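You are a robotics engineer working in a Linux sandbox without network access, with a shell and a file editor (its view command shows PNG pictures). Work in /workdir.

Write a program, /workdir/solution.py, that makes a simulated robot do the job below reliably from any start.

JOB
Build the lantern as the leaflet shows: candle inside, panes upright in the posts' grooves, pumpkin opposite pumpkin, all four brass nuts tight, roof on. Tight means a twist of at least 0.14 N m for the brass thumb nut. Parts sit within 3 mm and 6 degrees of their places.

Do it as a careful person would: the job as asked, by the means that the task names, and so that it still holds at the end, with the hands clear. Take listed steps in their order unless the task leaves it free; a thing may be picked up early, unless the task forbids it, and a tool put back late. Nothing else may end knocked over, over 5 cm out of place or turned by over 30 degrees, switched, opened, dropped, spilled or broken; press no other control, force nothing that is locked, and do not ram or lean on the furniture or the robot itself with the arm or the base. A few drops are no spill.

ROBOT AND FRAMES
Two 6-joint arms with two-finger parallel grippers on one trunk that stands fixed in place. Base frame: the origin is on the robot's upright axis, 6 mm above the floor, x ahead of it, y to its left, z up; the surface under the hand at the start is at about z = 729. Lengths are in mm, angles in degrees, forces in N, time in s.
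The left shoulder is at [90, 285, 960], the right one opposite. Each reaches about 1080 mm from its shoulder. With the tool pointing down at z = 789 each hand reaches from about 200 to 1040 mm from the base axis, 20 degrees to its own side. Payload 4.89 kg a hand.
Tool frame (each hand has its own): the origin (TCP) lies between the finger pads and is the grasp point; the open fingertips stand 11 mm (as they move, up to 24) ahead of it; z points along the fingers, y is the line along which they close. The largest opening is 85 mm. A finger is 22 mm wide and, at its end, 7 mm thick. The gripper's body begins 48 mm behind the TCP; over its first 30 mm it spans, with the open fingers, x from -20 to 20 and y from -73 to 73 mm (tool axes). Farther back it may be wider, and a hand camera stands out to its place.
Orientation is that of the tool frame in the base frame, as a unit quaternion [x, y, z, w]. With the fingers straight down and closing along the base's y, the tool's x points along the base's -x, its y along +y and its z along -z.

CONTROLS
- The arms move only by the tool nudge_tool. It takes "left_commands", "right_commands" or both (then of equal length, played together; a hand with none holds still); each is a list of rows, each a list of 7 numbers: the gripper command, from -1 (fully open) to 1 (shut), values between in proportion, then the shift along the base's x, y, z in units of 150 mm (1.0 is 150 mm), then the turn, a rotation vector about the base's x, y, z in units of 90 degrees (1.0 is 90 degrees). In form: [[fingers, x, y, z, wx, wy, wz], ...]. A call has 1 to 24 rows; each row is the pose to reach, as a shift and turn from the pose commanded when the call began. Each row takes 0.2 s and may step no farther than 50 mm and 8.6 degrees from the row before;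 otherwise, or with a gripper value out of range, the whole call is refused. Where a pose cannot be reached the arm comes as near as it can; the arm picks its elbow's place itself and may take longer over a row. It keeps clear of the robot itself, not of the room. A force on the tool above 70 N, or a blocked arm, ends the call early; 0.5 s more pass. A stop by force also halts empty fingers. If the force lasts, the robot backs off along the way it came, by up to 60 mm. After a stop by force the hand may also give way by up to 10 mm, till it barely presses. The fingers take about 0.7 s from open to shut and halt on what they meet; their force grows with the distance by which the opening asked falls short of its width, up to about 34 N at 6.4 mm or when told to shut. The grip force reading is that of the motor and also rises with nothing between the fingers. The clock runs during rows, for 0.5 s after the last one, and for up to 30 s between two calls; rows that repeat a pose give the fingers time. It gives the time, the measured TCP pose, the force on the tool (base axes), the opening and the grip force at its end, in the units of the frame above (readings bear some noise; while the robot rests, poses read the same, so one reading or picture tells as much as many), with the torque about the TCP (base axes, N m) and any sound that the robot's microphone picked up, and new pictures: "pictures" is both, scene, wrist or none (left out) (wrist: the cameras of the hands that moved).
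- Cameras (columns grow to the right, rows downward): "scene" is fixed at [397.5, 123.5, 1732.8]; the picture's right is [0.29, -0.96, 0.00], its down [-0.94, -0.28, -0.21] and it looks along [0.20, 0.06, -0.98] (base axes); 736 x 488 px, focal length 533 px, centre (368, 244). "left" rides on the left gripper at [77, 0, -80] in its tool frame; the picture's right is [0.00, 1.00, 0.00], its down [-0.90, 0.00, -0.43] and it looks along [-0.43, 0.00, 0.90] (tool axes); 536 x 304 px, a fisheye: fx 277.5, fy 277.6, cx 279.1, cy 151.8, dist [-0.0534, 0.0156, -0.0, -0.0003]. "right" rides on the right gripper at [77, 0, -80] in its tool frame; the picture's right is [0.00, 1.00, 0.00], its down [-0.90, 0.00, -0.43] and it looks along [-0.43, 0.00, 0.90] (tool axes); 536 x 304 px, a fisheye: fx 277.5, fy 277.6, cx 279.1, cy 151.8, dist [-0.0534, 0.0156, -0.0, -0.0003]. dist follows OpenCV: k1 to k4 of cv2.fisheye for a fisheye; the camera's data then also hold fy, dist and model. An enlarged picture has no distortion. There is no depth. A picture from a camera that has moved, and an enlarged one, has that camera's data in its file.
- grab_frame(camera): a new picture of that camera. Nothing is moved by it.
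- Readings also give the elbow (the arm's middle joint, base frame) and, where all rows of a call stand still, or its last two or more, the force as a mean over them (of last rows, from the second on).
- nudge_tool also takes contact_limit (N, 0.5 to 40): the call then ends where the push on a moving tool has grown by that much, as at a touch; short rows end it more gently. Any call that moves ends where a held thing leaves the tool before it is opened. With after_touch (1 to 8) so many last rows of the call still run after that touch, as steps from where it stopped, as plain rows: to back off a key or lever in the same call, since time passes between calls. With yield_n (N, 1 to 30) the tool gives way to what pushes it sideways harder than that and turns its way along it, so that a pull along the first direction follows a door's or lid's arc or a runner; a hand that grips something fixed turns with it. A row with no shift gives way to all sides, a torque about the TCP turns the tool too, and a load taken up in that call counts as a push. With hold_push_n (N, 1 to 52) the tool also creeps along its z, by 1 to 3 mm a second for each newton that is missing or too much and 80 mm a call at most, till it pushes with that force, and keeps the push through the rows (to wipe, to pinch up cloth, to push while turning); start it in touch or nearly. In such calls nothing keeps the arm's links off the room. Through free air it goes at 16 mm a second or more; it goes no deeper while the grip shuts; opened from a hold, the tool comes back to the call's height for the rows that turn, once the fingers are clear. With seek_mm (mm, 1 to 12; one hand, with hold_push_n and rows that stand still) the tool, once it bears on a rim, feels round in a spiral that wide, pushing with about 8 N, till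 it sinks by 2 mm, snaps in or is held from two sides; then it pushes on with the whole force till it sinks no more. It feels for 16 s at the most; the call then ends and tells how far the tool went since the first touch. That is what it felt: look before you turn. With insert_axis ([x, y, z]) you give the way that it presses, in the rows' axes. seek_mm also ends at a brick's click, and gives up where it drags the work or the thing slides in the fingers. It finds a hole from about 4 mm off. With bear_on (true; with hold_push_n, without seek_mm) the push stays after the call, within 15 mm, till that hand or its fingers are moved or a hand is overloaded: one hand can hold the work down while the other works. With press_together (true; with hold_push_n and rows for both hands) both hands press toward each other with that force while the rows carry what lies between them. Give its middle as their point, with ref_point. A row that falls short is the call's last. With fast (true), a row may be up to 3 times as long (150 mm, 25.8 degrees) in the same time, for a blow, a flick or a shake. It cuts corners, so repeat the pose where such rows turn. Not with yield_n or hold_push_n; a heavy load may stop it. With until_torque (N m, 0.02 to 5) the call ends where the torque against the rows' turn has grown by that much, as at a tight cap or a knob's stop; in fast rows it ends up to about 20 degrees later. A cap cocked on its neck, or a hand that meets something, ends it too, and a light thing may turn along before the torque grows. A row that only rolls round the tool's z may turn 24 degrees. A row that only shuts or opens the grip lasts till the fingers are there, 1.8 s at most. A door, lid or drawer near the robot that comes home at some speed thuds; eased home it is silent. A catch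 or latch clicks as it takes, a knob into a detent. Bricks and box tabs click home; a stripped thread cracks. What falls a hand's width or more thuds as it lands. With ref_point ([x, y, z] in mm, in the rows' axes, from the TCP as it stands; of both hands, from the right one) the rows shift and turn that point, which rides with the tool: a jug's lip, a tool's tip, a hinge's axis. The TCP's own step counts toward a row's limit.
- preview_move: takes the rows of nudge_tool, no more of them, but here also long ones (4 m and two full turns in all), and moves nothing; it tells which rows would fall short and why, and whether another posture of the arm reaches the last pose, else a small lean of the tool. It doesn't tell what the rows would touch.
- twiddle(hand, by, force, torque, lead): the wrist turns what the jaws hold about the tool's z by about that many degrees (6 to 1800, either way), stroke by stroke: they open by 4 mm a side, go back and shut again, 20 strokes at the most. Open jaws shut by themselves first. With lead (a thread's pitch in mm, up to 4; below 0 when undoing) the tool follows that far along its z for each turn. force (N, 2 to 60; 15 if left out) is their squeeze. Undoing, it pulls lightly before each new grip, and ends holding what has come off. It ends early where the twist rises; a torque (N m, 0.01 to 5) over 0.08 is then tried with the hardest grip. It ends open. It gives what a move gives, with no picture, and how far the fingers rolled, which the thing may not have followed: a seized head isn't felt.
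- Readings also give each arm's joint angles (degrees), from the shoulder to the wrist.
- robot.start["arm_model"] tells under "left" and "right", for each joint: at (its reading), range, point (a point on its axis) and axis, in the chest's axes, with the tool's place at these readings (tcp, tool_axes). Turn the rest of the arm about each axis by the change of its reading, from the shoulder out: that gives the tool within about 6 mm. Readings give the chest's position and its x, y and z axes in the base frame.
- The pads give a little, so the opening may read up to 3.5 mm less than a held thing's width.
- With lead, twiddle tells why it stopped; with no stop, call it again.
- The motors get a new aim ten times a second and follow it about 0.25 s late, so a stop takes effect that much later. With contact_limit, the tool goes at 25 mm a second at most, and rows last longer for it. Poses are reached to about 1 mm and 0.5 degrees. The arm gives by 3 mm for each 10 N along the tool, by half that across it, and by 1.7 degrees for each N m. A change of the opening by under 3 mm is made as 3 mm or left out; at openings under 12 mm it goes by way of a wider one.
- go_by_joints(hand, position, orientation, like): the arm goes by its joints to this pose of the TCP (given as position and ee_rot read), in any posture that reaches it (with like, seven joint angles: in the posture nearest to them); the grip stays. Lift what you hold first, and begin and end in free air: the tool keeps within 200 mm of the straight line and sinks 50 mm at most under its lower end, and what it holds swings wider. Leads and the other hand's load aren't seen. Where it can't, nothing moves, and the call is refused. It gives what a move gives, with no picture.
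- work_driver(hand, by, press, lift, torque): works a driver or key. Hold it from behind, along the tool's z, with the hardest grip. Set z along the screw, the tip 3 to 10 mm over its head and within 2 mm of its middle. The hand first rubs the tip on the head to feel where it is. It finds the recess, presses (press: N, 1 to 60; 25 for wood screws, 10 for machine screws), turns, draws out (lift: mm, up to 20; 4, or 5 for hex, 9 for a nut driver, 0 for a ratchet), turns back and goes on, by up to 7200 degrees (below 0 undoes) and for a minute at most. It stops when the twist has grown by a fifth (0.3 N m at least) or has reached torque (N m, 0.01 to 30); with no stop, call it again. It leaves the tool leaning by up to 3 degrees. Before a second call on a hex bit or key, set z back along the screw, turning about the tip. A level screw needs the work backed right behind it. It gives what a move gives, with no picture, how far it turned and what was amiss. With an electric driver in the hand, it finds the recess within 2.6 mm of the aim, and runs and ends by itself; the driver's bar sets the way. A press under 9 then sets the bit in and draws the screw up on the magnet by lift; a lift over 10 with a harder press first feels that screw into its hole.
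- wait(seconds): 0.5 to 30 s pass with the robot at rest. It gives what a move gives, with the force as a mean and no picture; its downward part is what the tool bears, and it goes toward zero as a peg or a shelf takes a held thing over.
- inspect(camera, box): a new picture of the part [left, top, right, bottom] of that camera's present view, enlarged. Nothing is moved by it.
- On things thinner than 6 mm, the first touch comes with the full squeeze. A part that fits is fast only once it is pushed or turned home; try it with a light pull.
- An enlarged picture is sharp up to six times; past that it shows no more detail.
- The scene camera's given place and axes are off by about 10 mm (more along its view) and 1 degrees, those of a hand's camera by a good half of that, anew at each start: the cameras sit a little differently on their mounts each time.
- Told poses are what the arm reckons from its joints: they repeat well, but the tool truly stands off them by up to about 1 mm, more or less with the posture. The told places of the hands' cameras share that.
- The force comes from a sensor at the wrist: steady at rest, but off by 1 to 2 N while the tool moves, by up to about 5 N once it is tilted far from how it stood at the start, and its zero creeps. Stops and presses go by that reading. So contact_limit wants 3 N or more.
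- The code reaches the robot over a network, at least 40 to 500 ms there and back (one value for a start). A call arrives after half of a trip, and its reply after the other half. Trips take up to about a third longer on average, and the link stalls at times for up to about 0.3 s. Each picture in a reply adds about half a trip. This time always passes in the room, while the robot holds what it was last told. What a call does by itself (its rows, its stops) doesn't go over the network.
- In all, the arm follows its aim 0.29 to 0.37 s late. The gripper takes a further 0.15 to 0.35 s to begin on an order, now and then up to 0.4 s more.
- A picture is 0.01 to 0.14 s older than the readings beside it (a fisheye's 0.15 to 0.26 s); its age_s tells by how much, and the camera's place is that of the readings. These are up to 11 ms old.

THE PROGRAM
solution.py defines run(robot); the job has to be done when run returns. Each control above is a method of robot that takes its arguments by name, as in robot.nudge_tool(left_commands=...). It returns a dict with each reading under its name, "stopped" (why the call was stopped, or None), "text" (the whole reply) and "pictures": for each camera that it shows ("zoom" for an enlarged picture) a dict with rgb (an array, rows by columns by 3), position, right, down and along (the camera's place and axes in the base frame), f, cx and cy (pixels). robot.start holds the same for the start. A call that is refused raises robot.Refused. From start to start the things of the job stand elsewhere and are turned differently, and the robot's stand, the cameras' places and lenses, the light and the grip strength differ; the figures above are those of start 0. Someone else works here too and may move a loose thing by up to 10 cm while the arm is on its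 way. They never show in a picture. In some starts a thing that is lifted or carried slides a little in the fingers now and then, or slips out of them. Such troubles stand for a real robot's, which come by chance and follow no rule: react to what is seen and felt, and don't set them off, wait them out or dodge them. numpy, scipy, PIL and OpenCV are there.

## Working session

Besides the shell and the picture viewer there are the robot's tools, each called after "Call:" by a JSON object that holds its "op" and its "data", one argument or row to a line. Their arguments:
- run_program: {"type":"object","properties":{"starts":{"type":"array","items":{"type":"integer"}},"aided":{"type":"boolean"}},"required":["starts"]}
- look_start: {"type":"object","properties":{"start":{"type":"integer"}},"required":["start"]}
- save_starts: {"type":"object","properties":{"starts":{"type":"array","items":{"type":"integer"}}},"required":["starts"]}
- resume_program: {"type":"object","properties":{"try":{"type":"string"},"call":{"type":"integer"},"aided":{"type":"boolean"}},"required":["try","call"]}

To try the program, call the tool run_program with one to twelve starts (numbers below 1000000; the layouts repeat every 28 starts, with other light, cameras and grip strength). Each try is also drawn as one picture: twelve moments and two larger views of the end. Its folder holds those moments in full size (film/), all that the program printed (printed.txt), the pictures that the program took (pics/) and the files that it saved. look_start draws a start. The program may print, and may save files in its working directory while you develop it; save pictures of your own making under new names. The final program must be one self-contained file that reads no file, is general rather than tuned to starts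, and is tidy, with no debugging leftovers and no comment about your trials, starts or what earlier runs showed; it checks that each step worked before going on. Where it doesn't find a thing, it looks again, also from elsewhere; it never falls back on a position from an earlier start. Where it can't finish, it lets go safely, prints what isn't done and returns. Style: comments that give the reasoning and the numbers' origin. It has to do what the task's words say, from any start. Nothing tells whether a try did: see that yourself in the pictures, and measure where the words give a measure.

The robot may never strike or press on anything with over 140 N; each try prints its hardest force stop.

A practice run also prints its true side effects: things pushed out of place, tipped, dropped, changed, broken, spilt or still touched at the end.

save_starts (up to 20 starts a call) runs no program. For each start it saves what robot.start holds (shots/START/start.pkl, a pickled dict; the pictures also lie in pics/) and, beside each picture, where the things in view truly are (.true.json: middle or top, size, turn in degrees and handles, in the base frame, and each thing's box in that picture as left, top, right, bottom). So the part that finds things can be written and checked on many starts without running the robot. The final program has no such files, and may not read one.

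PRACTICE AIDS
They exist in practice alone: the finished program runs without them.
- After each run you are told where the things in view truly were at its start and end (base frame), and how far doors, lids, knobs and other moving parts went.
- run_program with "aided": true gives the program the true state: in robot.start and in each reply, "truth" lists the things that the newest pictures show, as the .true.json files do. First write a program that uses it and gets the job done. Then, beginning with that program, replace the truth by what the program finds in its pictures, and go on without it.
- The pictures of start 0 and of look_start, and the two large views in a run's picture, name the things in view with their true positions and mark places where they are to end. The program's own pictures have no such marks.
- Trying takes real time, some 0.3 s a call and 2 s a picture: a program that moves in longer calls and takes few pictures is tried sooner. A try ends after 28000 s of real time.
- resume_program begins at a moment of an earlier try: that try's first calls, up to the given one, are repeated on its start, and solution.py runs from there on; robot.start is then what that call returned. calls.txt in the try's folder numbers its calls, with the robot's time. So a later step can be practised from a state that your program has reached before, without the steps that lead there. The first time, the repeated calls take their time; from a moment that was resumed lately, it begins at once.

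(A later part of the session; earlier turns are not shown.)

```bash
cd /workdir && cat src/00_head.py src/10_geometry.py
```

```text
"""Builds the harvest lantern in the leaflet's order: candle, posts, pumpkin panes,
leaf panes, frame, nuts, roof.

Parts are found by colour in a sweep of wide pictures and then measured by fitting
their edges to enlarged ones. The fits have about 0.7 mm of play a side, so the
hand's camera is first calibrated on the lantern's base, and both the lantern and
the part in the fingers are measured anew before each part goes in. Lengths are in
mm, angles in degrees; poses are 4 x 4 matrices in the base frame.
"""
import functools
import itertools

import cv2
import numpy as np
from scipy import ndimage
from scipy.spatial import ConvexHull
from scipy.spatial.transform import Rotation


class Setback(Exception):
    """A step did not work; its text tells what was seen or felt."""


# ---------------------------------------------------------------- poses

inv = np.linalg.inv
norm = np.linalg.norm
UP = np.array([0.0, 0.0, 1.0])


def twist(motion):
    """The pose for a shift (first three numbers) and a rotation vector (last three)."""
    result = np.eye(4)
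    result[:3, :3] = Rotation.from_rotvec(motion[3:], degrees=True).as_matrix()
    result[:3, 3] = motion[:3]
    return result


def untwist(place):
    return np.r_[place[:3, 3], Rotation.from_matrix(place[:3, :3]).as_rotvec(degrees=True)]


def pose(x=0.0, y=0.0, z=0.0, yaw=0.0):
    return twist([x, y, z, 0, 0, yaw])


def turn(x=0.0, y=0.0, z=0.0):
    return twist([0, 0, 0, x, y, z])


def raised(place, height):
    return pose(z=height) @ place


def apply(place, points):
    return np.asarray(points) @ place[:3, :3].T + place[:3, 3]


def yaw_of(place):
    return np.degrees(np.arctan2(place[1, 0], place[0, 0]))


def tilt_of(place):
    return np.degrees(np.arccos(np.clip(place[2, 2], -1, 1)))


def wrap(angle, period=360.0):
    return (angle + period / 2) % period - period / 2


# ---------------------------------------------------------------- shapes

def rectangle(width, depth=None, middle=(0, 0)):
    half = np.array([width, width if depth is None else depth]) / 2
    return half * [[1, 1], [-1, 1], [-1, -1], [1, -1]] + middle


def polygon(radius, corners, middle=(0, 0)):
    angles = np.arange(corners) * 2 * np.pi / corners
    return radius * np.c_[np.cos(angles), np.sin(angles)] + middle


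def at_height(outline, z):
    return np.c_[outline, np.full(len(outline), float(z))]


class Solid:
    """A convex body; it hides edges from a camera and stands in the hand's way."""

    def __init__(self, corners):
        hull = ConvexHull(corners)
        self.corners = hull.points[hull.vertices]
        self.triangles = hull.points[hull.simplices]
        self.planes = np.unique(hull.equations.round(5), axis=0)

    def heights(self, points):
        return points @ self.planes[:, :3].T + self.planes[:, 3]

    def distance(self, points):
        return self.heights(points).max(axis=-1)

    def hides(self, points, eye):
        # The body is shrunk by 0.1 mm, so that it does not hide its own near edges.
        start, end = self.heights(points) + 0.1, self.heights(eye) + 0.1
        crossing = start / np.where(start == end, 1e-9, start - end)
        enters = np.where(start > 0, np.where(end > 0, 2.0, crossing), 0.0).max(axis=1)
        leaves = np.where((start <= 0) & (end > 0), crossing, 1.0).min(axis=1)
        return enters < leaves

    def skin(self, spacing):
        """Points all over the surface, about that far apart."""
        points = []
        for triangle in self.triangles:
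            n = int(norm(triangle - np.roll(triangle, 1, axis=0), axis=1).max() / spacing) + 1
            shares = [(i, j, n - i - j) for i in range(n + 1) for j in range(n + 1 - i)]
            points.append(np.array(shares) @ triangle / n)
        points = np.vstack(points)
        _, keep = np.unique((points / spacing).round(), axis=0, return_index=True)
        return np.vstack([self.corners, points[keep]])


class Shape:
    """A part's bodies and visible edges. Its origin is the middle of its foot.

    period is the least turn about its upright axis that leaves it looking the same
    (0 for a round part), spacing the distance between the points of an edge.
    """

    def __init__(self, name, colour=None, period=360, spacing=4.0):
        self.name, self.colour, self.period, self.spacing = name, colour, period, spacing
        self.solids, self.cylinders = [], []
        self.points, self.tangents = np.zeros((0, 3)), np.zeros((0, 3))

    def add_edge(self, points, tangents):
        self.points = np.vstack([self.points, points])
        self.tangents = np.vstack([self.tangents, tangents])

    def line(self, start, end):
        length = norm(end - start)
        count = max(1, round(length / self.spacing))
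        shares = 0.08 + 0.84 * (np.arange(count)[:, None] + 0.5) / count  # corners blur
        self.add_edge(start + shares * (end - start), np.tile((end - start) / length, (count, 1)))

    def loop(self, outline, z):
        corners = at_height(outline, z)
        for start, end in zip(corners, np.roll(corners, -1, axis=0)):
            self.line(start, end)

    def circle(self, radius, z, middle=(0, 0)):
        spokes = polygon(1.0, max(12, round(2 * np.pi * radius / self.spacing)))
        self.add_edge(at_height(radius * spokes + middle, z), at_height(spokes[:, ::-1] * [-1, 1], 0))

    def body(self, *levels):
        self.solids.append(Solid(np.vstack([at_height(*level) for level in levels])))

    def faceted(self, *levels, solid=True):
        """A body with flat faces between outlines, each given as (outline, height)."""
        for level in levels:
            self.loop(*level)
        for lower, upper in zip(levels, levels[1:]):
            for start, end in zip(at_height(*lower), at_height(*upper)):
                self.line(start, end)
        if solid:
            self.body(*levels)

    def cylinder(self, radius, foot, top, middle=(0, 0)):
        self.cylinders.append((np.array(middle, float), radius, foot, top))
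        self.body((polygon(radius, 16, middle), foot), (polygon(radius, 16, middle), top))

    def edges(self, eye):
        """Edge points and their directions; a cylinder's outline depends on the eye."""
        points, tangents = [self.points], [self.tangents]
        for middle, radius, foot, top in self.cylinders:
            toward = eye[:2] - middle
            if norm(toward) < 1.5 * radius:
                continue
            heights = np.linspace(foot, top, max(4, round((top - foot) / self.spacing)) + 2)[1:-1]
            for side in (-1, 1):
                angle = np.arctan2(toward[1], toward[0]) + side * np.arccos(radius / norm(toward))
                limb = middle + radius * np.array([np.cos(angle), np.sin(angle)])
                points.append(np.c_[np.tile(limb, (len(heights), 1)), heights])
                tangents.append(np.tile(UP, (len(heights), 1)))
        return np.vstack(points), np.vstack(tangents)

    def corners(self):
        return np.vstack([solid.corners for solid in self.solids])

    def skin(self):
        return np.vstack([solid.skin(5.0) for solid in self.solids])

    def middle(self):
        return UP * self.corners[:, 2].max() / 2


# The kit's sizes, triangulated from enlarged pictures of its parts.
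RODS = rectangle(80.0)
DECK = 18.0          # top of the base's board
RING_TOP = 24.0      # rim of the candle's ring
ROD_TOP = 124.0
SOCKET_FLOOR = 15.0  # the posts stand in square sockets, 21.6 wide
POST_HEIGHT = 89.5
PANE_WIDTH, PANE_THICKNESS, PANE_HEIGHT = 68.5, 4.0, 86.0
FRAME_WIDTH, FRAME_WINDOW, FRAME_HEIGHT = 110.0, 51.0, 10.0
POST_TOP = SOCKET_FLOOR + POST_HEIGHT
FRAME_TOP = POST_TOP + FRAME_HEIGHT
SPIGOT = 6.0         # the roof's plug, which goes into the frame's window
RACK_FLOOR, RACK_TOP = 6.0, 21.5
RACK_SLOTS = (-66.0, -22.0, 22.0, 66.0)


def base_shape():
    shape = Shape("base", "walnut", 90, 5.0)
    shape.faceted((rectangle(115.8), 2.0), (rectangle(115.8), DECK - 0.3))
    for rod in RODS:
        shape.loop(rectangle(21.7, middle=rod), DECK)
        shape.cylinder(2.35, DECK, ROD_TOP, rod)
    shape.circle(19.7, RING_TOP)
    shape.circle(23.0, RING_TOP)
    return shape


def candle_shape():
    shape = Shape("candle", "cream", 0, 2.5)
    shape.cylinder(19.0, 0.0, 43.0)
    shape.circle(19.0, 0.0)
    shape.circle(17.6, 45.0)
    shape.cylinder(3.9, 49.5, 52.0)  # the flame's belly
    shape.body((polygon(2.0, 8), 45.0), (polygon(3.8, 8), 51.0), (polygon(0.5, 8), 61.0))
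    return shape


def post_shape():
    """The grooves, 5.4 wide and 5 deep, open toward its x and y."""
    shape = Shape("post", "pine", 360, 1.6)
    outline = np.array([[10, -10], [10, -2.7], [5, -2.7], [5, 2.7], [10, 2.7], [10, 10],
                        [2.7, 10], [2.7, 5], [-2.7, 5], [-2.7, 10], [-10, 10], [-10, -10]])
    for z in (0.0, POST_HEIGHT):
        shape.loop(outline, z)
        shape.circle(3.2, z)
    shape.spacing = 8.0  # the long edges must not outvote the end, which shows the grooves
    for foot, top in zip(at_height(outline, 0.0), at_height(outline, POST_HEIGHT)):
        shape.line(foot, top)
    shape.body((outline, 0.0), (outline, POST_HEIGHT))
    return shape


def pane_shape(name, colour):
    shape = Shape(name, colour, 180, 2.0)
    outline = rectangle(PANE_WIDTH, PANE_THICKNESS)
    shape.faceted((outline, 0.0), (outline, PANE_HEIGHT))
    return shape


def rack_shape():
    shape = Shape("rack", "pine", 180, 5.0)
    shape.faceted((rectangle(90, 170), 0.0), (rectangle(90, 170), RACK_TOP))
    return shape


def frame_shape():
    shape = Shape("frame", "walnut", 90, 4.0)
    for width in (FRAME_WIDTH, FRAME_WINDOW):
        shape.faceted((rectangle(width), 0.0), (rectangle(width), FRAME_HEIGHT), solid=False)
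    bar = rectangle(FRAME_WIDTH, (FRAME_WIDTH - FRAME_WINDOW) / 2, (0, (FRAME_WIDTH + FRAME_WINDOW) / 4))
    for outline in (bar, -bar, bar[:, ::-1], -bar[:, ::-1]):
        shape.body((outline, 0.0), (outline, FRAME_HEIGHT))
    for rod in RODS:
        shape.circle(3.2, FRAME_HEIGHT, rod)
    return shape


def nut_shape():
    """Eight-sided, 18.5 across the flats, which face its x and y."""
    shape = Shape("nut", "brass", 45, 1.5)
    octagon = polygon(1.0, 16)[1::2]
    shape.faceted(*[(radius * octagon, z) for radius, z in ((7.5, 0), (10, 4), (10, 14), (6, 19))])
    shape.circle(2.6, 0.0)
    return shape


def roof_shape():
    shape = Shape("roof", "black", 90, 3.0)
    shape.faceted((rectangle(49.7), 0.0), (rectangle(49.7), SPIGOT))
    shape.faceted((rectangle(60), SPIGOT), (rectangle(60), 9.0), (rectangle(18), 22.0))
    shape.cylinder(8.5, 29.0, 38.0)
    shape.circle(6.0, 41.0)
    shape.body((polygon(5.0, 8), 22.0), (polygon(5.9, 8), 41.0))
    return shape


BASE, CANDLE, POST, RACK = base_shape(), candle_shape(), post_shape(), rack_shape()
PUMPKIN, LEAF = pane_shape("pumpkin pane", "orange"), pane_shape("leaf pane", "green")
FRAME, NUT, ROOF = frame_shape(), nut_shape(), roof_shape()
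PANES = (PUMPKIN, LEAF)


def fingertip(opening):
    """How far the tips stand ahead of the TCP: 11 open, 24 shut, on links of 57 mm."""
    return np.sqrt(57.15 ** 2 - (opening / 2 - 5.5) ** 2) - 32.5


@functools.lru_cache(maxsize=None)
def gripper_shape(opening):
    """The hand in its tool frame, as measured in pictures from the other hand."""
    shape = Shape("hand")
    tip, inner = fingertip(opening), opening / 2

    def slab(half_width, profile):
        shape.solids.append(Solid([(x, y, z) for x in (-half_width, half_width) for y, z in profile]))

    for side in (-1, 1):
        slab(11, rectangle(7.5, 37.5, (side * (inner + 3.75), tip - 18.75)))  # pad
        slab(8, rectangle(6, 32, (side * (inner + 10.5), tip - 22)))          # its back
        linkage = [(inner, tip - 37), (inner + 14, tip - 34), (inner + 31, tip - 43),
                   (max(inner + 31, 64), -70), (62, -90), (6, -72)]
        slab(18, np.array(linkage) * [side, 1])
    shape.body((rectangle(40, 50), -48), (rectangle(40, 80), -75), (rectangle(40, 80), -92))
    shape.body((polygon(40, 12), -90), (polygon(40, 12), -200))
    shape.body((rectangle(40, 36, (79, 0)), -76), (rectangle(66, 36, (66, 0)), -115))   # camera
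    shape.body((rectangle(26, 40, (-42, 0)), -76), (rectangle(26, 40, (-42, 0)), -115))  # its plug
    return shape


class Thing:
    """A shape at a place."""

    def __init__(self, shape, place):
        self.shape, self.place = shape, place

    @property
    def middle(self):
        return apply(self.place, self.shape.middle)

    @property
    def corners(self):
        return apply(self.place, self.shape.corners)

    @property
    def skin(self):
        return apply(self.place, self.shape.skin)

    def distance(self, points):
        local = apply(inv(self.place), points)
        return np.min([solid.distance(local) for solid in self.shape.solids], axis=0)

    def hides(self, points, eye):
        to_local = inv(self.place)
        points, eye = apply(to_local, points), apply(to_local, eye)
        hidden = np.zeros(len(points), bool)
        for solid in self.shape.solids:
            if solid.distance(eye) > 15:  # nearer than that is only the camera's own housing
                hidden |= solid.hides(points, eye)
        return hidden
```

```bash
cd /workdir && cat src/20_view.py src/25_fit.py
```

```text
# ---------------------------------------------------------------- pictures

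# Ranges of hue, saturation and brightness, with the grey table taken as white.
COLOURS = {
    "walnut": ((8, 30), (0.15, 0.62), (0.2, 1.0)),
    "pine": ((29, 43), (0.22, 0.68), (0.35, 2.0)),
    "orange": ((10, 30), (0.6, 1.0), (0.3, 2.0)),
    "green": ((62, 110), (0.36, 0.9), (0.15, 1.1)),
    "brass": ((38, 54), (0.5, 1.0), (0.35, 2.0)),
    "cream": ((28, 65), (0.065, 0.28), (0.7, 2.0)),
    "black": ((0, 360), (0.0, 0.22), (0.05, 0.58)),
}
EDGE_DIRECTIONS = 12


def fisheye_pixels(lens, local):
    """OpenCV's fisheye model, for points in the camera's frame."""
    off_axis = np.maximum(np.hypot(local[..., 0], local[..., 1]), 1e-9)
    angle = np.minimum(np.arctan2(off_axis, local[..., 2]), 1.6)
    bent = angle * (1 + sum(k * angle ** (2 * i + 2) for i, k in enumerate(lens["dist"])))
    return local[..., :2] * (bent / off_axis)[..., None] * [lens["f"], lens["fy"]] + [lens["cx"], lens["cy"]]


def told_camera(picture):
    place = np.eye(4)
    place[:3, :3] = Rotation.from_matrix(np.c_[picture["right"], picture["down"], picture["along"]]).as_matrix()
    place[:3, 3] = picture["position"]
    return place


def sample(image, pixels):
    pixels = np.asarray(pixels, np.float32)
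    return cv2.remap(image, pixels[..., 0], pixels[..., 1], cv2.INTER_LINEAR, borderMode=cv2.BORDER_REPLICATE)


class View:
    """One picture of a hand's camera, wide or enlarged."""

    def __init__(self, picture, hand):
        self.picture, self.hand = picture, hand
        self.told = told_camera(picture)
        self.opening = round(hand.width)

    @property
    def camera(self):
        return self.told @ self.hand.mount_error

    @property
    def tool(self):
        return self.told @ inv(self.hand.mount)

    @property
    def gripper(self):
        return Thing(gripper_shape(self.opening), self.tool)

    def pixels(self, points, camera=None):
        local = apply(inv(self.camera if camera is None else camera), points)
        if "dist" in self.picture:
            return fisheye_pixels(self.picture, local)
        centre = [self.picture["cx"], self.picture["cy"]]
        return local[..., :2] / np.maximum(local[..., 2:], 1.0) * self.picture["f"] + centre

    def inside(self, pixels, margin=4):
        rows, columns = self.picture["rgb"].shape[:2]
        return np.all((pixels >= margin) & (pixels < [columns - margin, rows - margin]), axis=-1)

    def scale(self, point):
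        """Pixels per mm at that point."""
        return self.picture["f"] / norm(point - self.camera[:3, 3])

    def hsv(self):
        """Colours relative to the table's grey, which takes out the camera's cast and gain."""
        rgb = self.picture["rgb"].astype(np.float32)
        some = rgb[::4, ::4].reshape(-1, 3)
        red, green, blue = some.T
        grey = ((some.min(axis=1) > 90) & (np.ptp(some, axis=1) < 0.22 * some.max(axis=1))
                & (2 * green - red - blue < 0.12 * green))  # not the green table next door
        white = np.median(some[grey], axis=0) if grey.any() else some.mean(axis=0)
        return cv2.cvtColor(cv2.GaussianBlur(rgb / white, (0, 0), 0.8), cv2.COLOR_RGB2HSV)

    def coloured(self, colour):
        low, high = np.transpose(COLOURS[colour])
        return np.all((self.hsv >= low) & (self.hsv <= high), axis=2).astype(np.float32)

    def unblocked(self):
        """1 where the picture shows the room, 0 on the own fingers and the black border."""
        mask = (self.picture["rgb"].max(axis=2) > 6).astype(np.float32)
        for solid in self.gripper.shape.solids[:7]:
            outline = self.pixels(apply(self.tool, solid.corners)).clip(-2000, 2000)
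            cv2.fillConvexPoly(mask, cv2.convexHull(outline.astype(np.int32)), 0.0)
        return cv2.erode(mask, np.ones((15, 15)))

    def lab(self):
        lab = cv2.cvtColor(self.picture["rgb"].astype(np.float32) / 255, cv2.COLOR_RGB2Lab)
        return cv2.GaussianBlur(lab, (0, 0), 0.9)

    def grain(self):
        """The slope that noise alone gives; most of any picture is plain surface."""
        return max(0.12, float(np.median(norm(self.lab[::3, 2:] - self.lab[::3, :-2], axis=2))) / 2)

    def edge_maps(self):
        """For each direction, from 0 to 1, how clearly an edge runs across it."""
        down, right = np.gradient(self.lab, axis=(0, 1))
        xx, xy, yy = (cv2.blur((a * b).sum(axis=2), (3, 3))
                      for a, b in ((right, right), (right, down), (down, down)))
        slope = np.sqrt(np.maximum(xx + yy, 1e-9))
        clear = np.maximum(slope - 2 * self.grain, 0)
        clear /= clear + 1.5
        maps = []
        for angle in np.arange(EDGE_DIRECTIONS) * 2 * np.pi / EDGE_DIRECTIONS:
            agreement = ((xx - yy) * np.cos(angle) + 2 * xy * np.sin(angle)) / slope ** 2
            maps.append((clear * np.maximum(agreement, 0) ** 3).astype(np.float32))
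        return maps

    def visible_edges(self, thing, blockers=()):
        """The thing's edge points and tangents (in its own frame) that this picture shows."""
        eye = self.camera[:3, 3]
        points, tangents = thing.shape.edges(apply(inv(thing.place), eye))
        placed = apply(thing.place, points)
        shown = self.inside(self.pixels(placed))
        for blocker in (thing, self.gripper, *blockers):
            shown &= ~blocker.hides(placed, eye)
        return points[shown], tangents[shown]

    def outline(self, place, points, tangents):
        """Pixels of edge points, and the edges' normals there."""
        pixels = self.pixels(apply(place, points))
        along = self.pixels(apply(place, points + 0.1 * tangents)) - pixels
        return pixels, along[:, ::-1] * [-1, 1] / (norm(along, axis=1, keepdims=True) + 1e-9)

    def nearest_edges(self, pixels, normals, reach):
        """Offsets along the normals to the likeliest edge within reach, and trust from 0 to 1."""
        offsets = np.arange(-reach - 2, reach + 3)
        across = pixels[:, None] + offsets[:, None] * normals[:, None]
        along = (normals[:, ::-1] * [-1, 1])[:, None]
        profile = sum(sample(self.lab, across + shift * along) for shift in (-2, 0, 2)) / 3
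        slope = norm(profile[:, 2:] - profile[:, :-2], axis=2) / 2
        before, at, after = slope[:, :-2], slope[:, 1:-1], slope[:, 2:]
        peaks = at * ((at >= before) & (at > after))
        best = (np.sqrt(peaks) * np.exp(-0.7 * (offsets[2:-2] / reach) ** 2)).argmax(axis=1)
        index = np.arange(len(pixels)), best
        bend = np.minimum(before[index] - 2 * at[index] + after[index], -1e-6)
        found = best - reach + np.clip(0.5 * (before[index] - after[index]) / bend, -0.5, 0.5)
        return found, np.clip((peaks[index] - 2 * self.grain) / 1.5, 0, 1)


# ---------------------------------------------------------------- measuring

# How far a thing may be from where it is expected: x, y, z, then turns about them.
ON_TABLE = (8, 8, 0.5, 0.05, 0.05, 10)
ANYHOW = (8, 8, 8, 10, 10, 10)
MOUNT_DOUBT = (6, 6, 6, 0.6, 0.6, 0.6)  # a hand's camera on its mount


def fit(views, thing, doubt, blockers=(), frame=None, reaches=(7, 5, 3, 3), calibrate=False):
    """Moves a thing till its edges lie on those in the pictures.

    doubt holds the standard deviations of its place, in the axes of frame (else upright
    axes at its middle); reaches are the search widths of the rounds, in pixels. With
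    calibrate, the mount of the views' camera is solved for too. Gives the new place and
    the share of the edges that were met.
    """
    frame = pose(*thing.middle) if frame is None else frame
    hand, first_error = views[0].hand, views[0].hand.mount_error
    spread = np.array([*doubt, *(MOUNT_DOUBT if calibrate else ())], float)
    state = np.zeros(len(spread))
    edges = [(view, *view.visible_edges(thing, blockers)) for view in views]
    edges = [entry for entry in edges if len(entry[1]) >= 10]
    if not edges:
        return thing.place, 0.0
    in_frame = inv(frame) @ thing.place

    def unpack(at):
        return frame @ twist(at[:6]) @ in_frame, first_error @ twist(at[6:]) if calibrate else None

    def project(at):
        place, error = unpack(at)
        return np.vstack([view.pixels(apply(place, points), view.told @ error if calibrate else None)
                          for view, points, _ in edges])

    for reach in reaches:
        matches = []
        for view, points, tangents in edges:
            pixels, normals = view.outline(unpack(state)[0], points, tangents)
            matches.append((pixels, normals, *view.nearest_edges(pixels, normals, reach)))
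        pixels, normals, offsets, trust = (np.concatenate(column) for column in zip(*matches))
        slopes = np.transpose([((project(state + 0.01 * step) - pixels) * normals).sum(axis=1) / 0.01
                               for step in np.eye(len(state))])
        change = np.zeros(len(state))
        for tolerance in np.geomspace(reach / 2, reach / 6, 6):
            # Neighbouring points share their errors, hence the weight of only a half each.
            weights = 0.5 * trust / (1 + ((offsets - slopes @ change) / tolerance) ** 2)
            change = np.linalg.solve(slopes.T * weights @ slopes + np.diag(spread ** -2),
                                     slopes.T * weights @ offsets - state / spread ** 2)
        state += change
        if calibrate:
            hand.mount_error = unpack(state)[1]
    met = (trust > 0.1) * np.exp(-((offsets - slopes @ change) / 1.5) ** 2)
    return unpack(state)[0], float(met.mean())


def search(view, thing, span, turns, blockers=(), frame=None, count=5):
    """Likely places of a thing that may have slid by span along the x and y of frame
    (else of the table) and turned about its z by one of turns. Best first."""
    frame = pose(*thing.middle) if frame is None else frame
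    scale = view.scale(thing.middle)
    step = max(4 / scale, span / 16)
    blur = np.ones((int(step * scale) // 2 * 2 + 1,) * 2)  # no edge may fall between two steps
    maps = np.array([cv2.blur(cv2.dilate(layer, blur), (3, 3)) for layer in view.edge_maps])
    maps[:, [0, -1]] = maps[:, :, [0, -1]] = 0
    line = np.arange(-round(span / step), round(span / step) + 1) * step
    shifts = np.array(list(itertools.product(line, line, [0.0])))
    found = []
    for angle in turns:
        place = frame @ turn(z=angle) @ inv(frame) @ thing.place
        points, tangents = view.visible_edges(Thing(thing.shape, place), blockers)
        if len(points) < 10:
            continue
        pixels, normals = view.outline(place, points, tangents)
        direction = np.round(np.arctan2(normals[:, 1], normals[:, 0]) / np.pi * EDGE_DIRECTIONS).astype(int)
        drift = [view.pixels(apply(place, points) + frame[:3, axis]) - pixels for axis in (0, 1)]
        moved = (pixels + 0.5 + np.tensordot(shifts[:, :2], drift, 1)).astype(int)
        moved = moved.clip(0, np.array(maps.shape[:0:-1]) - 1)
        scores = maps[direction % EDGE_DIRECTIONS, moved[..., 1], moved[..., 0]].mean(axis=1)
        found.append((scores.max(), pose(*frame[:3, :3] @ shifts[scores.argmax()]) @ place))
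    places = []
    for _, place in sorted(found, key=lambda entry: -entry[0]):
        if all(abs(apply(place - other, thing.shape.corners)).max() > 2.5 for other in places):
            places.append(place)
    return places[:count]


def all_turns(shape, period=None):
    """Turns in steps that move the shape's rim by about 1 mm."""
    period = shape.period if period is None else period
    step = np.clip(np.degrees(1.2 / norm(shape.corners[:, :2], axis=1).max()), 1.5, 5)
    return np.arange(-period / 2, period / 2, step) if period else [0.0]


def colour_share(view, thing, blockers=()):
    """How much of the thing's visible surface has the colour that it should have."""
    eye, points = view.camera[:3, 3], thing.skin
    pixels = view.pixels(thing.middle + 0.93 * (points - thing.middle))
    shown = view.inside(pixels)
    for blocker in (thing, view.gripper, *blockers):
        shown &= ~blocker.hides(points, eye)
    return float(sample(view.coloured(thing.shape.colour), pixels[None, shown]).mean()) if shown.any() else 0.0


class TableMap:
    """What several wide pictures agree on, as maps of the table seen from above."""

    CELL = 4.0

    def __init__(self, views, table):
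        self.views, self.table, self.layers = views, table, {}
        eyes = np.array([view.camera[:2, 3] for view in views])
        self.corner = eyes.min(axis=0) - [200, 450]  # as far as the fisheye sees well
        size = ((eyes.max(axis=0) + 450 - self.corner) / self.CELL).astype(int)
        self.grid = self.corner + self.CELL * np.moveaxis(np.indices(size), 0, -1)

    def agreement(self, images, height):
        """The weighted mean of one image per view, on a level at that height."""
        points = np.dstack([self.grid, np.full(self.grid.shape[:2], self.table + height)])
        votes, total = 0.0, 0.02
        for view, image in zip(self.views, images):
            pixels = view.pixels(points)
            nearness = (300 / norm(points - view.camera[:3, 3], axis=2)).clip(0, 1) ** 3
            weight = nearness * view.inside(pixels) * sample(view.unblocked, pixels)
            votes, total = votes + weight * sample(image, pixels), total + weight
        return (votes / total).astype(np.float32)

    def candidates(self, shape, rest, height):
        """Where the shape, resting that way, explains the colours at that height: (score, place)."""
        key = shape.colour, height
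        if key not in self.layers:
            self.layers[key] = self.agreement([view.coloured(shape.colour) for view in self.views], height)
        half = int(norm(apply(rest, shape.corners)[:, :2], axis=1).max() / self.CELL) + 6
        cells = self.CELL * (np.moveaxis(np.indices((2 * half + 1,) * 2), 0, -1) - half)
        cells = np.dstack([cells, np.full(cells.shape[:2], height)])
        yaws, scores = np.arange(0, 180, 7.5), []
        for yaw in yaws:
            distance = Thing(shape, pose(yaw=yaw) @ rest).distance(cells)
            within = distance < 0.5
            outside = ndimage.distance_transform_edt(~within) * self.CELL
            around = (outside > 7) & (outside < 18)
            scores.append(cv2.filter2D(self.layers[key], -1, within / within.sum() - around / around.sum()))
        best, which = np.max(scores, axis=0), np.argmax(scores, axis=0)
        peaks = np.argwhere((best == ndimage.maximum_filter(best, 13)) & (best > 0.2))
        found = [(float(best[i, j]), pose(*self.grid[i, j], self.table, yaws[which[i, j]]) @ rest)
                 for i, j in peaks]
        return sorted(found, key=lambda entry: -entry[0])
```

```bash
cd /workdir && cat src/30_arm.py dev/build.sh dev/rec.py dev/load.py dev/util.py dev/montage.py; ls tmp runs
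```

```text
# ---------------------------------------------------------------- arms

FINGERS_DOWN = turn(y=180)
WIDE_OPEN = 85.0
ROW_MM, ROW_DEGREES, MAX_ROWS = 45.0, 7.4, 24  # a call then turns by less than half a turn


def tool_pose(position, yaw, lean=(0, 0, 0)):
    """Fingers down, turned by yaw (0: camera toward the robot), then leant over."""
    return twist([*position, *lean]) @ pose(yaw=yaw) @ FINGERS_DOWN


class Hand:
    """One arm with its gripper and camera."""

    # Link lengths as robot.start["arm_model"] gives them: upper arm, forearm, sideways
    # offset of the wrist, first to second wrist joint, wrist to TCP.
    UPPER, FORE, OFFSET, WRIST, TOOL = 425.0, 392.0, 134.0, 100.0, 242.0

    def __init__(self, robot, side):
        self.robot, self.side = robot, side
        self.reading = start = robot.start
        first_joint = np.array(start["arm_model"][side]["point"][0])
        self.shoulder = start["chest position"] + first_joint @ np.array(start["chest axes"])
        self.home = self.aim = self.tool
        self.opening = min(self.width, WIDE_OPEN)
        self.lens = start["pictures"][side]
        self.first_mount = inv(self.tool) @ told_camera(self.lens)
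        self.mount_samples = [np.zeros(6)]
        self.mount = self.first_mount  # the camera in the tool frame, as told
        self.mount_error = np.eye(4)   # where it truly sits, seen from there
        self.calibrated = False
        self.load = None               # the thing in the fingers
        self.grip = None               # its place in the tool frame

    # -- readings

    @property
    def tool(self):
        place = pose(*self.reading[self.side + "_position"])
        place[:3, :3] = Rotation.from_quat(self.reading[self.side + "_ee_rot"]).as_matrix()
        return place

    @property
    def width(self):
        return self.reading[self.side + "_width"]

    @property
    def force(self):
        return np.array(self.reading.get(self.side + "_mean force", self.reading[self.side + "_ft_force"]))

    @property
    def torque(self):
        return np.array(self.reading[self.side + "_ft_torque"])

    # -- reach

    def heading(self, wrist):
        """Direction of the arm's plane, which passes beside the wrist."""
        x, y = (wrist - self.shoulder)[:2]
        aside = np.arcsin(min(1.0, self.OFFSET / np.hypot(x, y)))
        return np.degrees(np.arctan2(y, x) + np.sign(self.shoulder[1]) * aside)

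    def posture(self, place):
        """The three wrist joints' centres from the forearm out, and the roll joint's angle."""
        along = place[:3, 2]
        third = place[:3, 3] - self.TOOL * along
        across = pose(yaw=self.heading(third))[:3, 1]
        axis = np.cross(along, across)
        axis /= max(norm(axis), 1e-6)
        second = third - self.WRIST * axis
        first = second + np.sign(self.shoulder[1]) * self.OFFSET * across
        roll = np.arctan2(np.cross(axis, place[:3, 0]) @ along, -axis @ place[:3, 0])
        return (first, second, third), np.degrees(roll)

    def reaches(self, place, spare=15.0):
        """The elbow must stay bent but not folded (164 degrees), the roll under its 175."""
        joints, roll = self.posture(place)
        return 170 < norm(joints[0] - self.shoulder) < self.UPPER + self.FORE - spare and abs(roll) < 165

    def coordinates(self, place):
        """Position, yaw and lean, with the yaw counted the way that the roll joint can go."""
        axis = np.cross(-UP, place[:3, 2])
        lean = axis / max(norm(axis), 1e-9) * np.degrees(np.arctan2(norm(axis), -place[2, 2]))
        yaw = yaw_of(turn(*-lean) @ place @ inv(FINGERS_DOWN))
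        heading = self.heading(place[:3, 3] - self.TOOL * place[:3, 2])
        return np.r_[place[:3, 3], heading + wrap(yaw - heading), lean]

    # -- moving

    def path(self, start, end, step=ROW_MM, step_degrees=ROW_DEGREES):
        first, last = self.coordinates(start), self.coordinates(end)
        change = last - first
        rows = max(1, int(np.ceil(max(norm(change[:3]) / step, norm(change[3:]) / step_degrees) - 1e-6)))
        stations = (first + change * row / rows for row in range(1, rows + 1))
        return [tool_pose(at[:3], at[3], at[4:]) for at in stations]

    def play(self, places, **options):
        """Runs through these poses, one a row. Gives the reason if it was stopped."""
        for first in range(0, len(places), MAX_ROWS):
            batch = places[first:first + MAX_ROWS]
            fingers = 1 - 2 * self.opening / WIDE_OPEN
            rows = [np.r_[fingers, (place[:3, 3] - self.aim[:3, 3]) / 150,
                          untwist(place @ inv(self.aim))[3:] / 90].tolist() for place in batch]
            self.reading = self.robot.nudge_tool(**{self.side + "_commands": rows}, **options)
            self.aim = batch[-1]
            off = untwist(inv(self.aim) @ self.tool)
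            if self.reading["stopped"] or norm(off[:3]) > 8 or norm(off[3:]) > 4:
                self.aim = self.tool
                return self.reading["stopped"] or "the arm fell short"
        return None

    def go(self, *places, step=ROW_MM, rest=0):
        """Moves through free air; rest rows at the end let the arm come to a stand."""
        rows = []
        for start, end in zip((self.aim, *places), places):
            rows += self.path(start, end, step)
        stopped = self.play(rows + rest * [places[-1]])
        if stopped:
            raise Setback(f"the {self.side} hand did not arrive: {stopped}")

    def set_fingers(self, opening):
        self.opening = opening
        self.play(3 * [self.aim])  # the gripper may begin up to 0.75 s late

    # -- looking

    def view(self, picture):
        # Both readings are rounded; their mean relation is good to a few hundredths.
        self.mount_samples.append(untwist(inv(self.tool @ self.first_mount) @ told_camera(picture)))
        self.mount = self.first_mount @ twist(np.median(self.mount_samples, axis=0))
        return View(picture, self)

    def wide_view(self):
        return self.view(self.robot.grab_frame(camera=self.side)["pictures"][self.side])

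    def close_view(self, points, margin=8.0):
        """An enlarged picture of these points, with a margin in mm round them."""
        local = apply(inv(self.tool @ self.mount @ self.mount_error), points)
        pixels = fisheye_pixels(self.lens, local)
        extra = margin * self.lens["f"] / norm(local, axis=1).mean()
        size = np.array(self.lens["rgb"].shape[1::-1])
        low = np.clip(pixels.min(axis=0) - extra, 0, size - 40)
        high = np.clip(pixels.max(axis=0) + extra, low + 40, size)
        box = [int(side) for side in (*low, *high)]
        return self.view(self.robot.inspect(camera=self.side, box=box)["pictures"]["zoom"])


#!/bin/bash
# usage: build.sh [extra files]  -> solution.py ; lib.py is the plain library
cd /workdir; cat src/*.py > dev/lib.py; cat src/*.py "$@" > solution.py; python3 -m py_compile solution.py

import pickle as _pickle, sys as _sys
class Rec:
    """dev only: records each call and reply"""
    def __init__(s,robot,keep_rgb=False):
        s._r=robot; s.start=robot.start; s.Refused=robot.Refused; s._f=open('log.pkl','wb'); s.n=0; s.keep=keep_rgb; s.tag=None
        s._dump('start',{},robot.start)
    def _dump(s,name,kw,r):
        import cv2
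        r=dict(r); pics={}
        for c,p in (r.get('pictures') or {}).items():
            p=dict(p); p['rgb']=cv2.imencode('.png',p['rgb'])[1]; pics[c]=p
        r['pictures']=pics
        _pickle.dump((s.n,name,kw,r,s.tag),s._f); s._f.flush()
    def __getattr__(s,name):
        fn=getattr(s._r,name)
        def call(**kw):
            r=fn(**kw); s.n+=1; s._dump(name,kw,r); return r
        return call
import pickle,cv2,glob
def load(run,decode=True,start='*'):
    fn=glob.glob(f'/workdir/runs/{int(run):03d}_start{start}/log.pkl')[0]
    out=[]
    with open(fn,'rb') as f:
        while True:
            try: e=pickle.load(f)
            except Exception: break
            if decode:
                for p in e[3]['pictures'].values(): p['rgb']=cv2.imdecode(p['rgb'],1)
            out.append(e)
    return out
import sys,json,pickle,glob; sys.path.insert(0,'/workdir/dev')
from load import load
from montage import montage
import lib
from lib import *
np.set_printoptions(precision=2,suppress=True,linewidth=190)
NAMES={'lantern base':BASE,'grooved post':POST,'pumpkin pane':PUMPKIN,'leaf pane':LEAF,'battery candle':CANDLE,'lantern frame':FRAME,'lantern roof':ROOF,'brass thumb nut':NUT}
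def thing(t):
    s=NAMES[t['name']]; return Thing(s,pose(*t['centre'][:2],t['foot_top_z'][0],t['yaw']+22.5*(s is NUT)))
def truth(s):
    seen={}
    for c in ['scene','left','right']:
        for t in json.load(open(f'/workdir/shots/{s%28}/pics/000_{c}.true.json'))['things']: seen[(t['name'],tuple(t['centre']))]=t
    T=[thing(t) for t in seen.values()]
    P=[t for t in T if t.shape in PANES]
    T.append(Thing(RACK,pose(*(np.mean([p.place[:3,3] for p in P],0)-[0,0,6]),yaw_of(P[0].place))))
    return T
class Fake:
    def __init__(s,start): s.start=start
def logviews(run,start,tags=None):
    L=load(run,True,start); r=Fake(L[0][3]); H={h:Hand(r,h) for h in('left','right')}; out=[]
    for n,name,kw,rep,tag in L[1:]:
        if 'left_position' in rep:
            for h in H.values(): h.reading=rep
        if name in('inspect','grab_frame') and kw['camera']!='scene':
            v=H[kw['camera']].view(list(rep['pictures'].values())[0]); v.n=n; v.tag=tag
            if tags is None or tag in tags: out.append(v)
    return out
def startviews(s):
    st=pickle.load(open(f'/workdir/shots/{s}/start.pkl','rb'))
    return [View(st['pictures'][h],Hand(Fake(st),h)) for h in('left','right')]
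def draw(v,things,im=None,col=(255,0,0),blockers=()):
    im=v.picture['rgb'][...,::-1].copy() if im is None else im
    eye=v.camera[:3,3]
    for t in things:
        P=apply(t.place,t.shape.edges(apply(inv(t.place),eye))[0]); ok=~t.hides(P,eye)&~v.gripper.hides(P,eye)
        for b in blockers: ok&=~b.hides(P,eye)
        for u in v.pixels(P[ok]):
            if abs(u).max()<2000: cv2.circle(im,tuple(int(round(a*16)) for a in u),13,col,-1,cv2.LINE_AA,4)
    return im
import sys,cv2,numpy as np
def montage(ims,cols,scale=1.0):
    ims=[cv2.resize(i,None,fx=scale,fy=scale,interpolation=cv2.INTER_AREA if scale<1 else cv2.INTER_CUBIC) for i in ims]
    h=max(i.shape[0] for i in ims);w=max(i.shape[1] for i in ims)
    rows=(len(ims)+cols-1)//cols
    out=np.zeros((rows*h,cols*w,3),np.uint8)
    for k,i in enumerate(ims):
        out[(k//cols)*h:(k//cols)*h+i.shape[0],(k%cols)*w:(k%cols)*w+i.shape[1]]=i
    return out
if __name__=='__main__':
    out,cols,scale=sys.argv[1],int(sys.argv[2]),float(sys.argv[3])
    cv2.imwrite(out,montage([cv2.imread(f) for f in sys.argv[4:]],cols,scale))
runs:
003_start13
004_start13
005_start22
006_start2
006_start22
007_start22
008_start0
008_start1
008_start12
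008_start3
008_start5
008_start6

tmp:
a.py
exp.py
m1.png
m2.png
```

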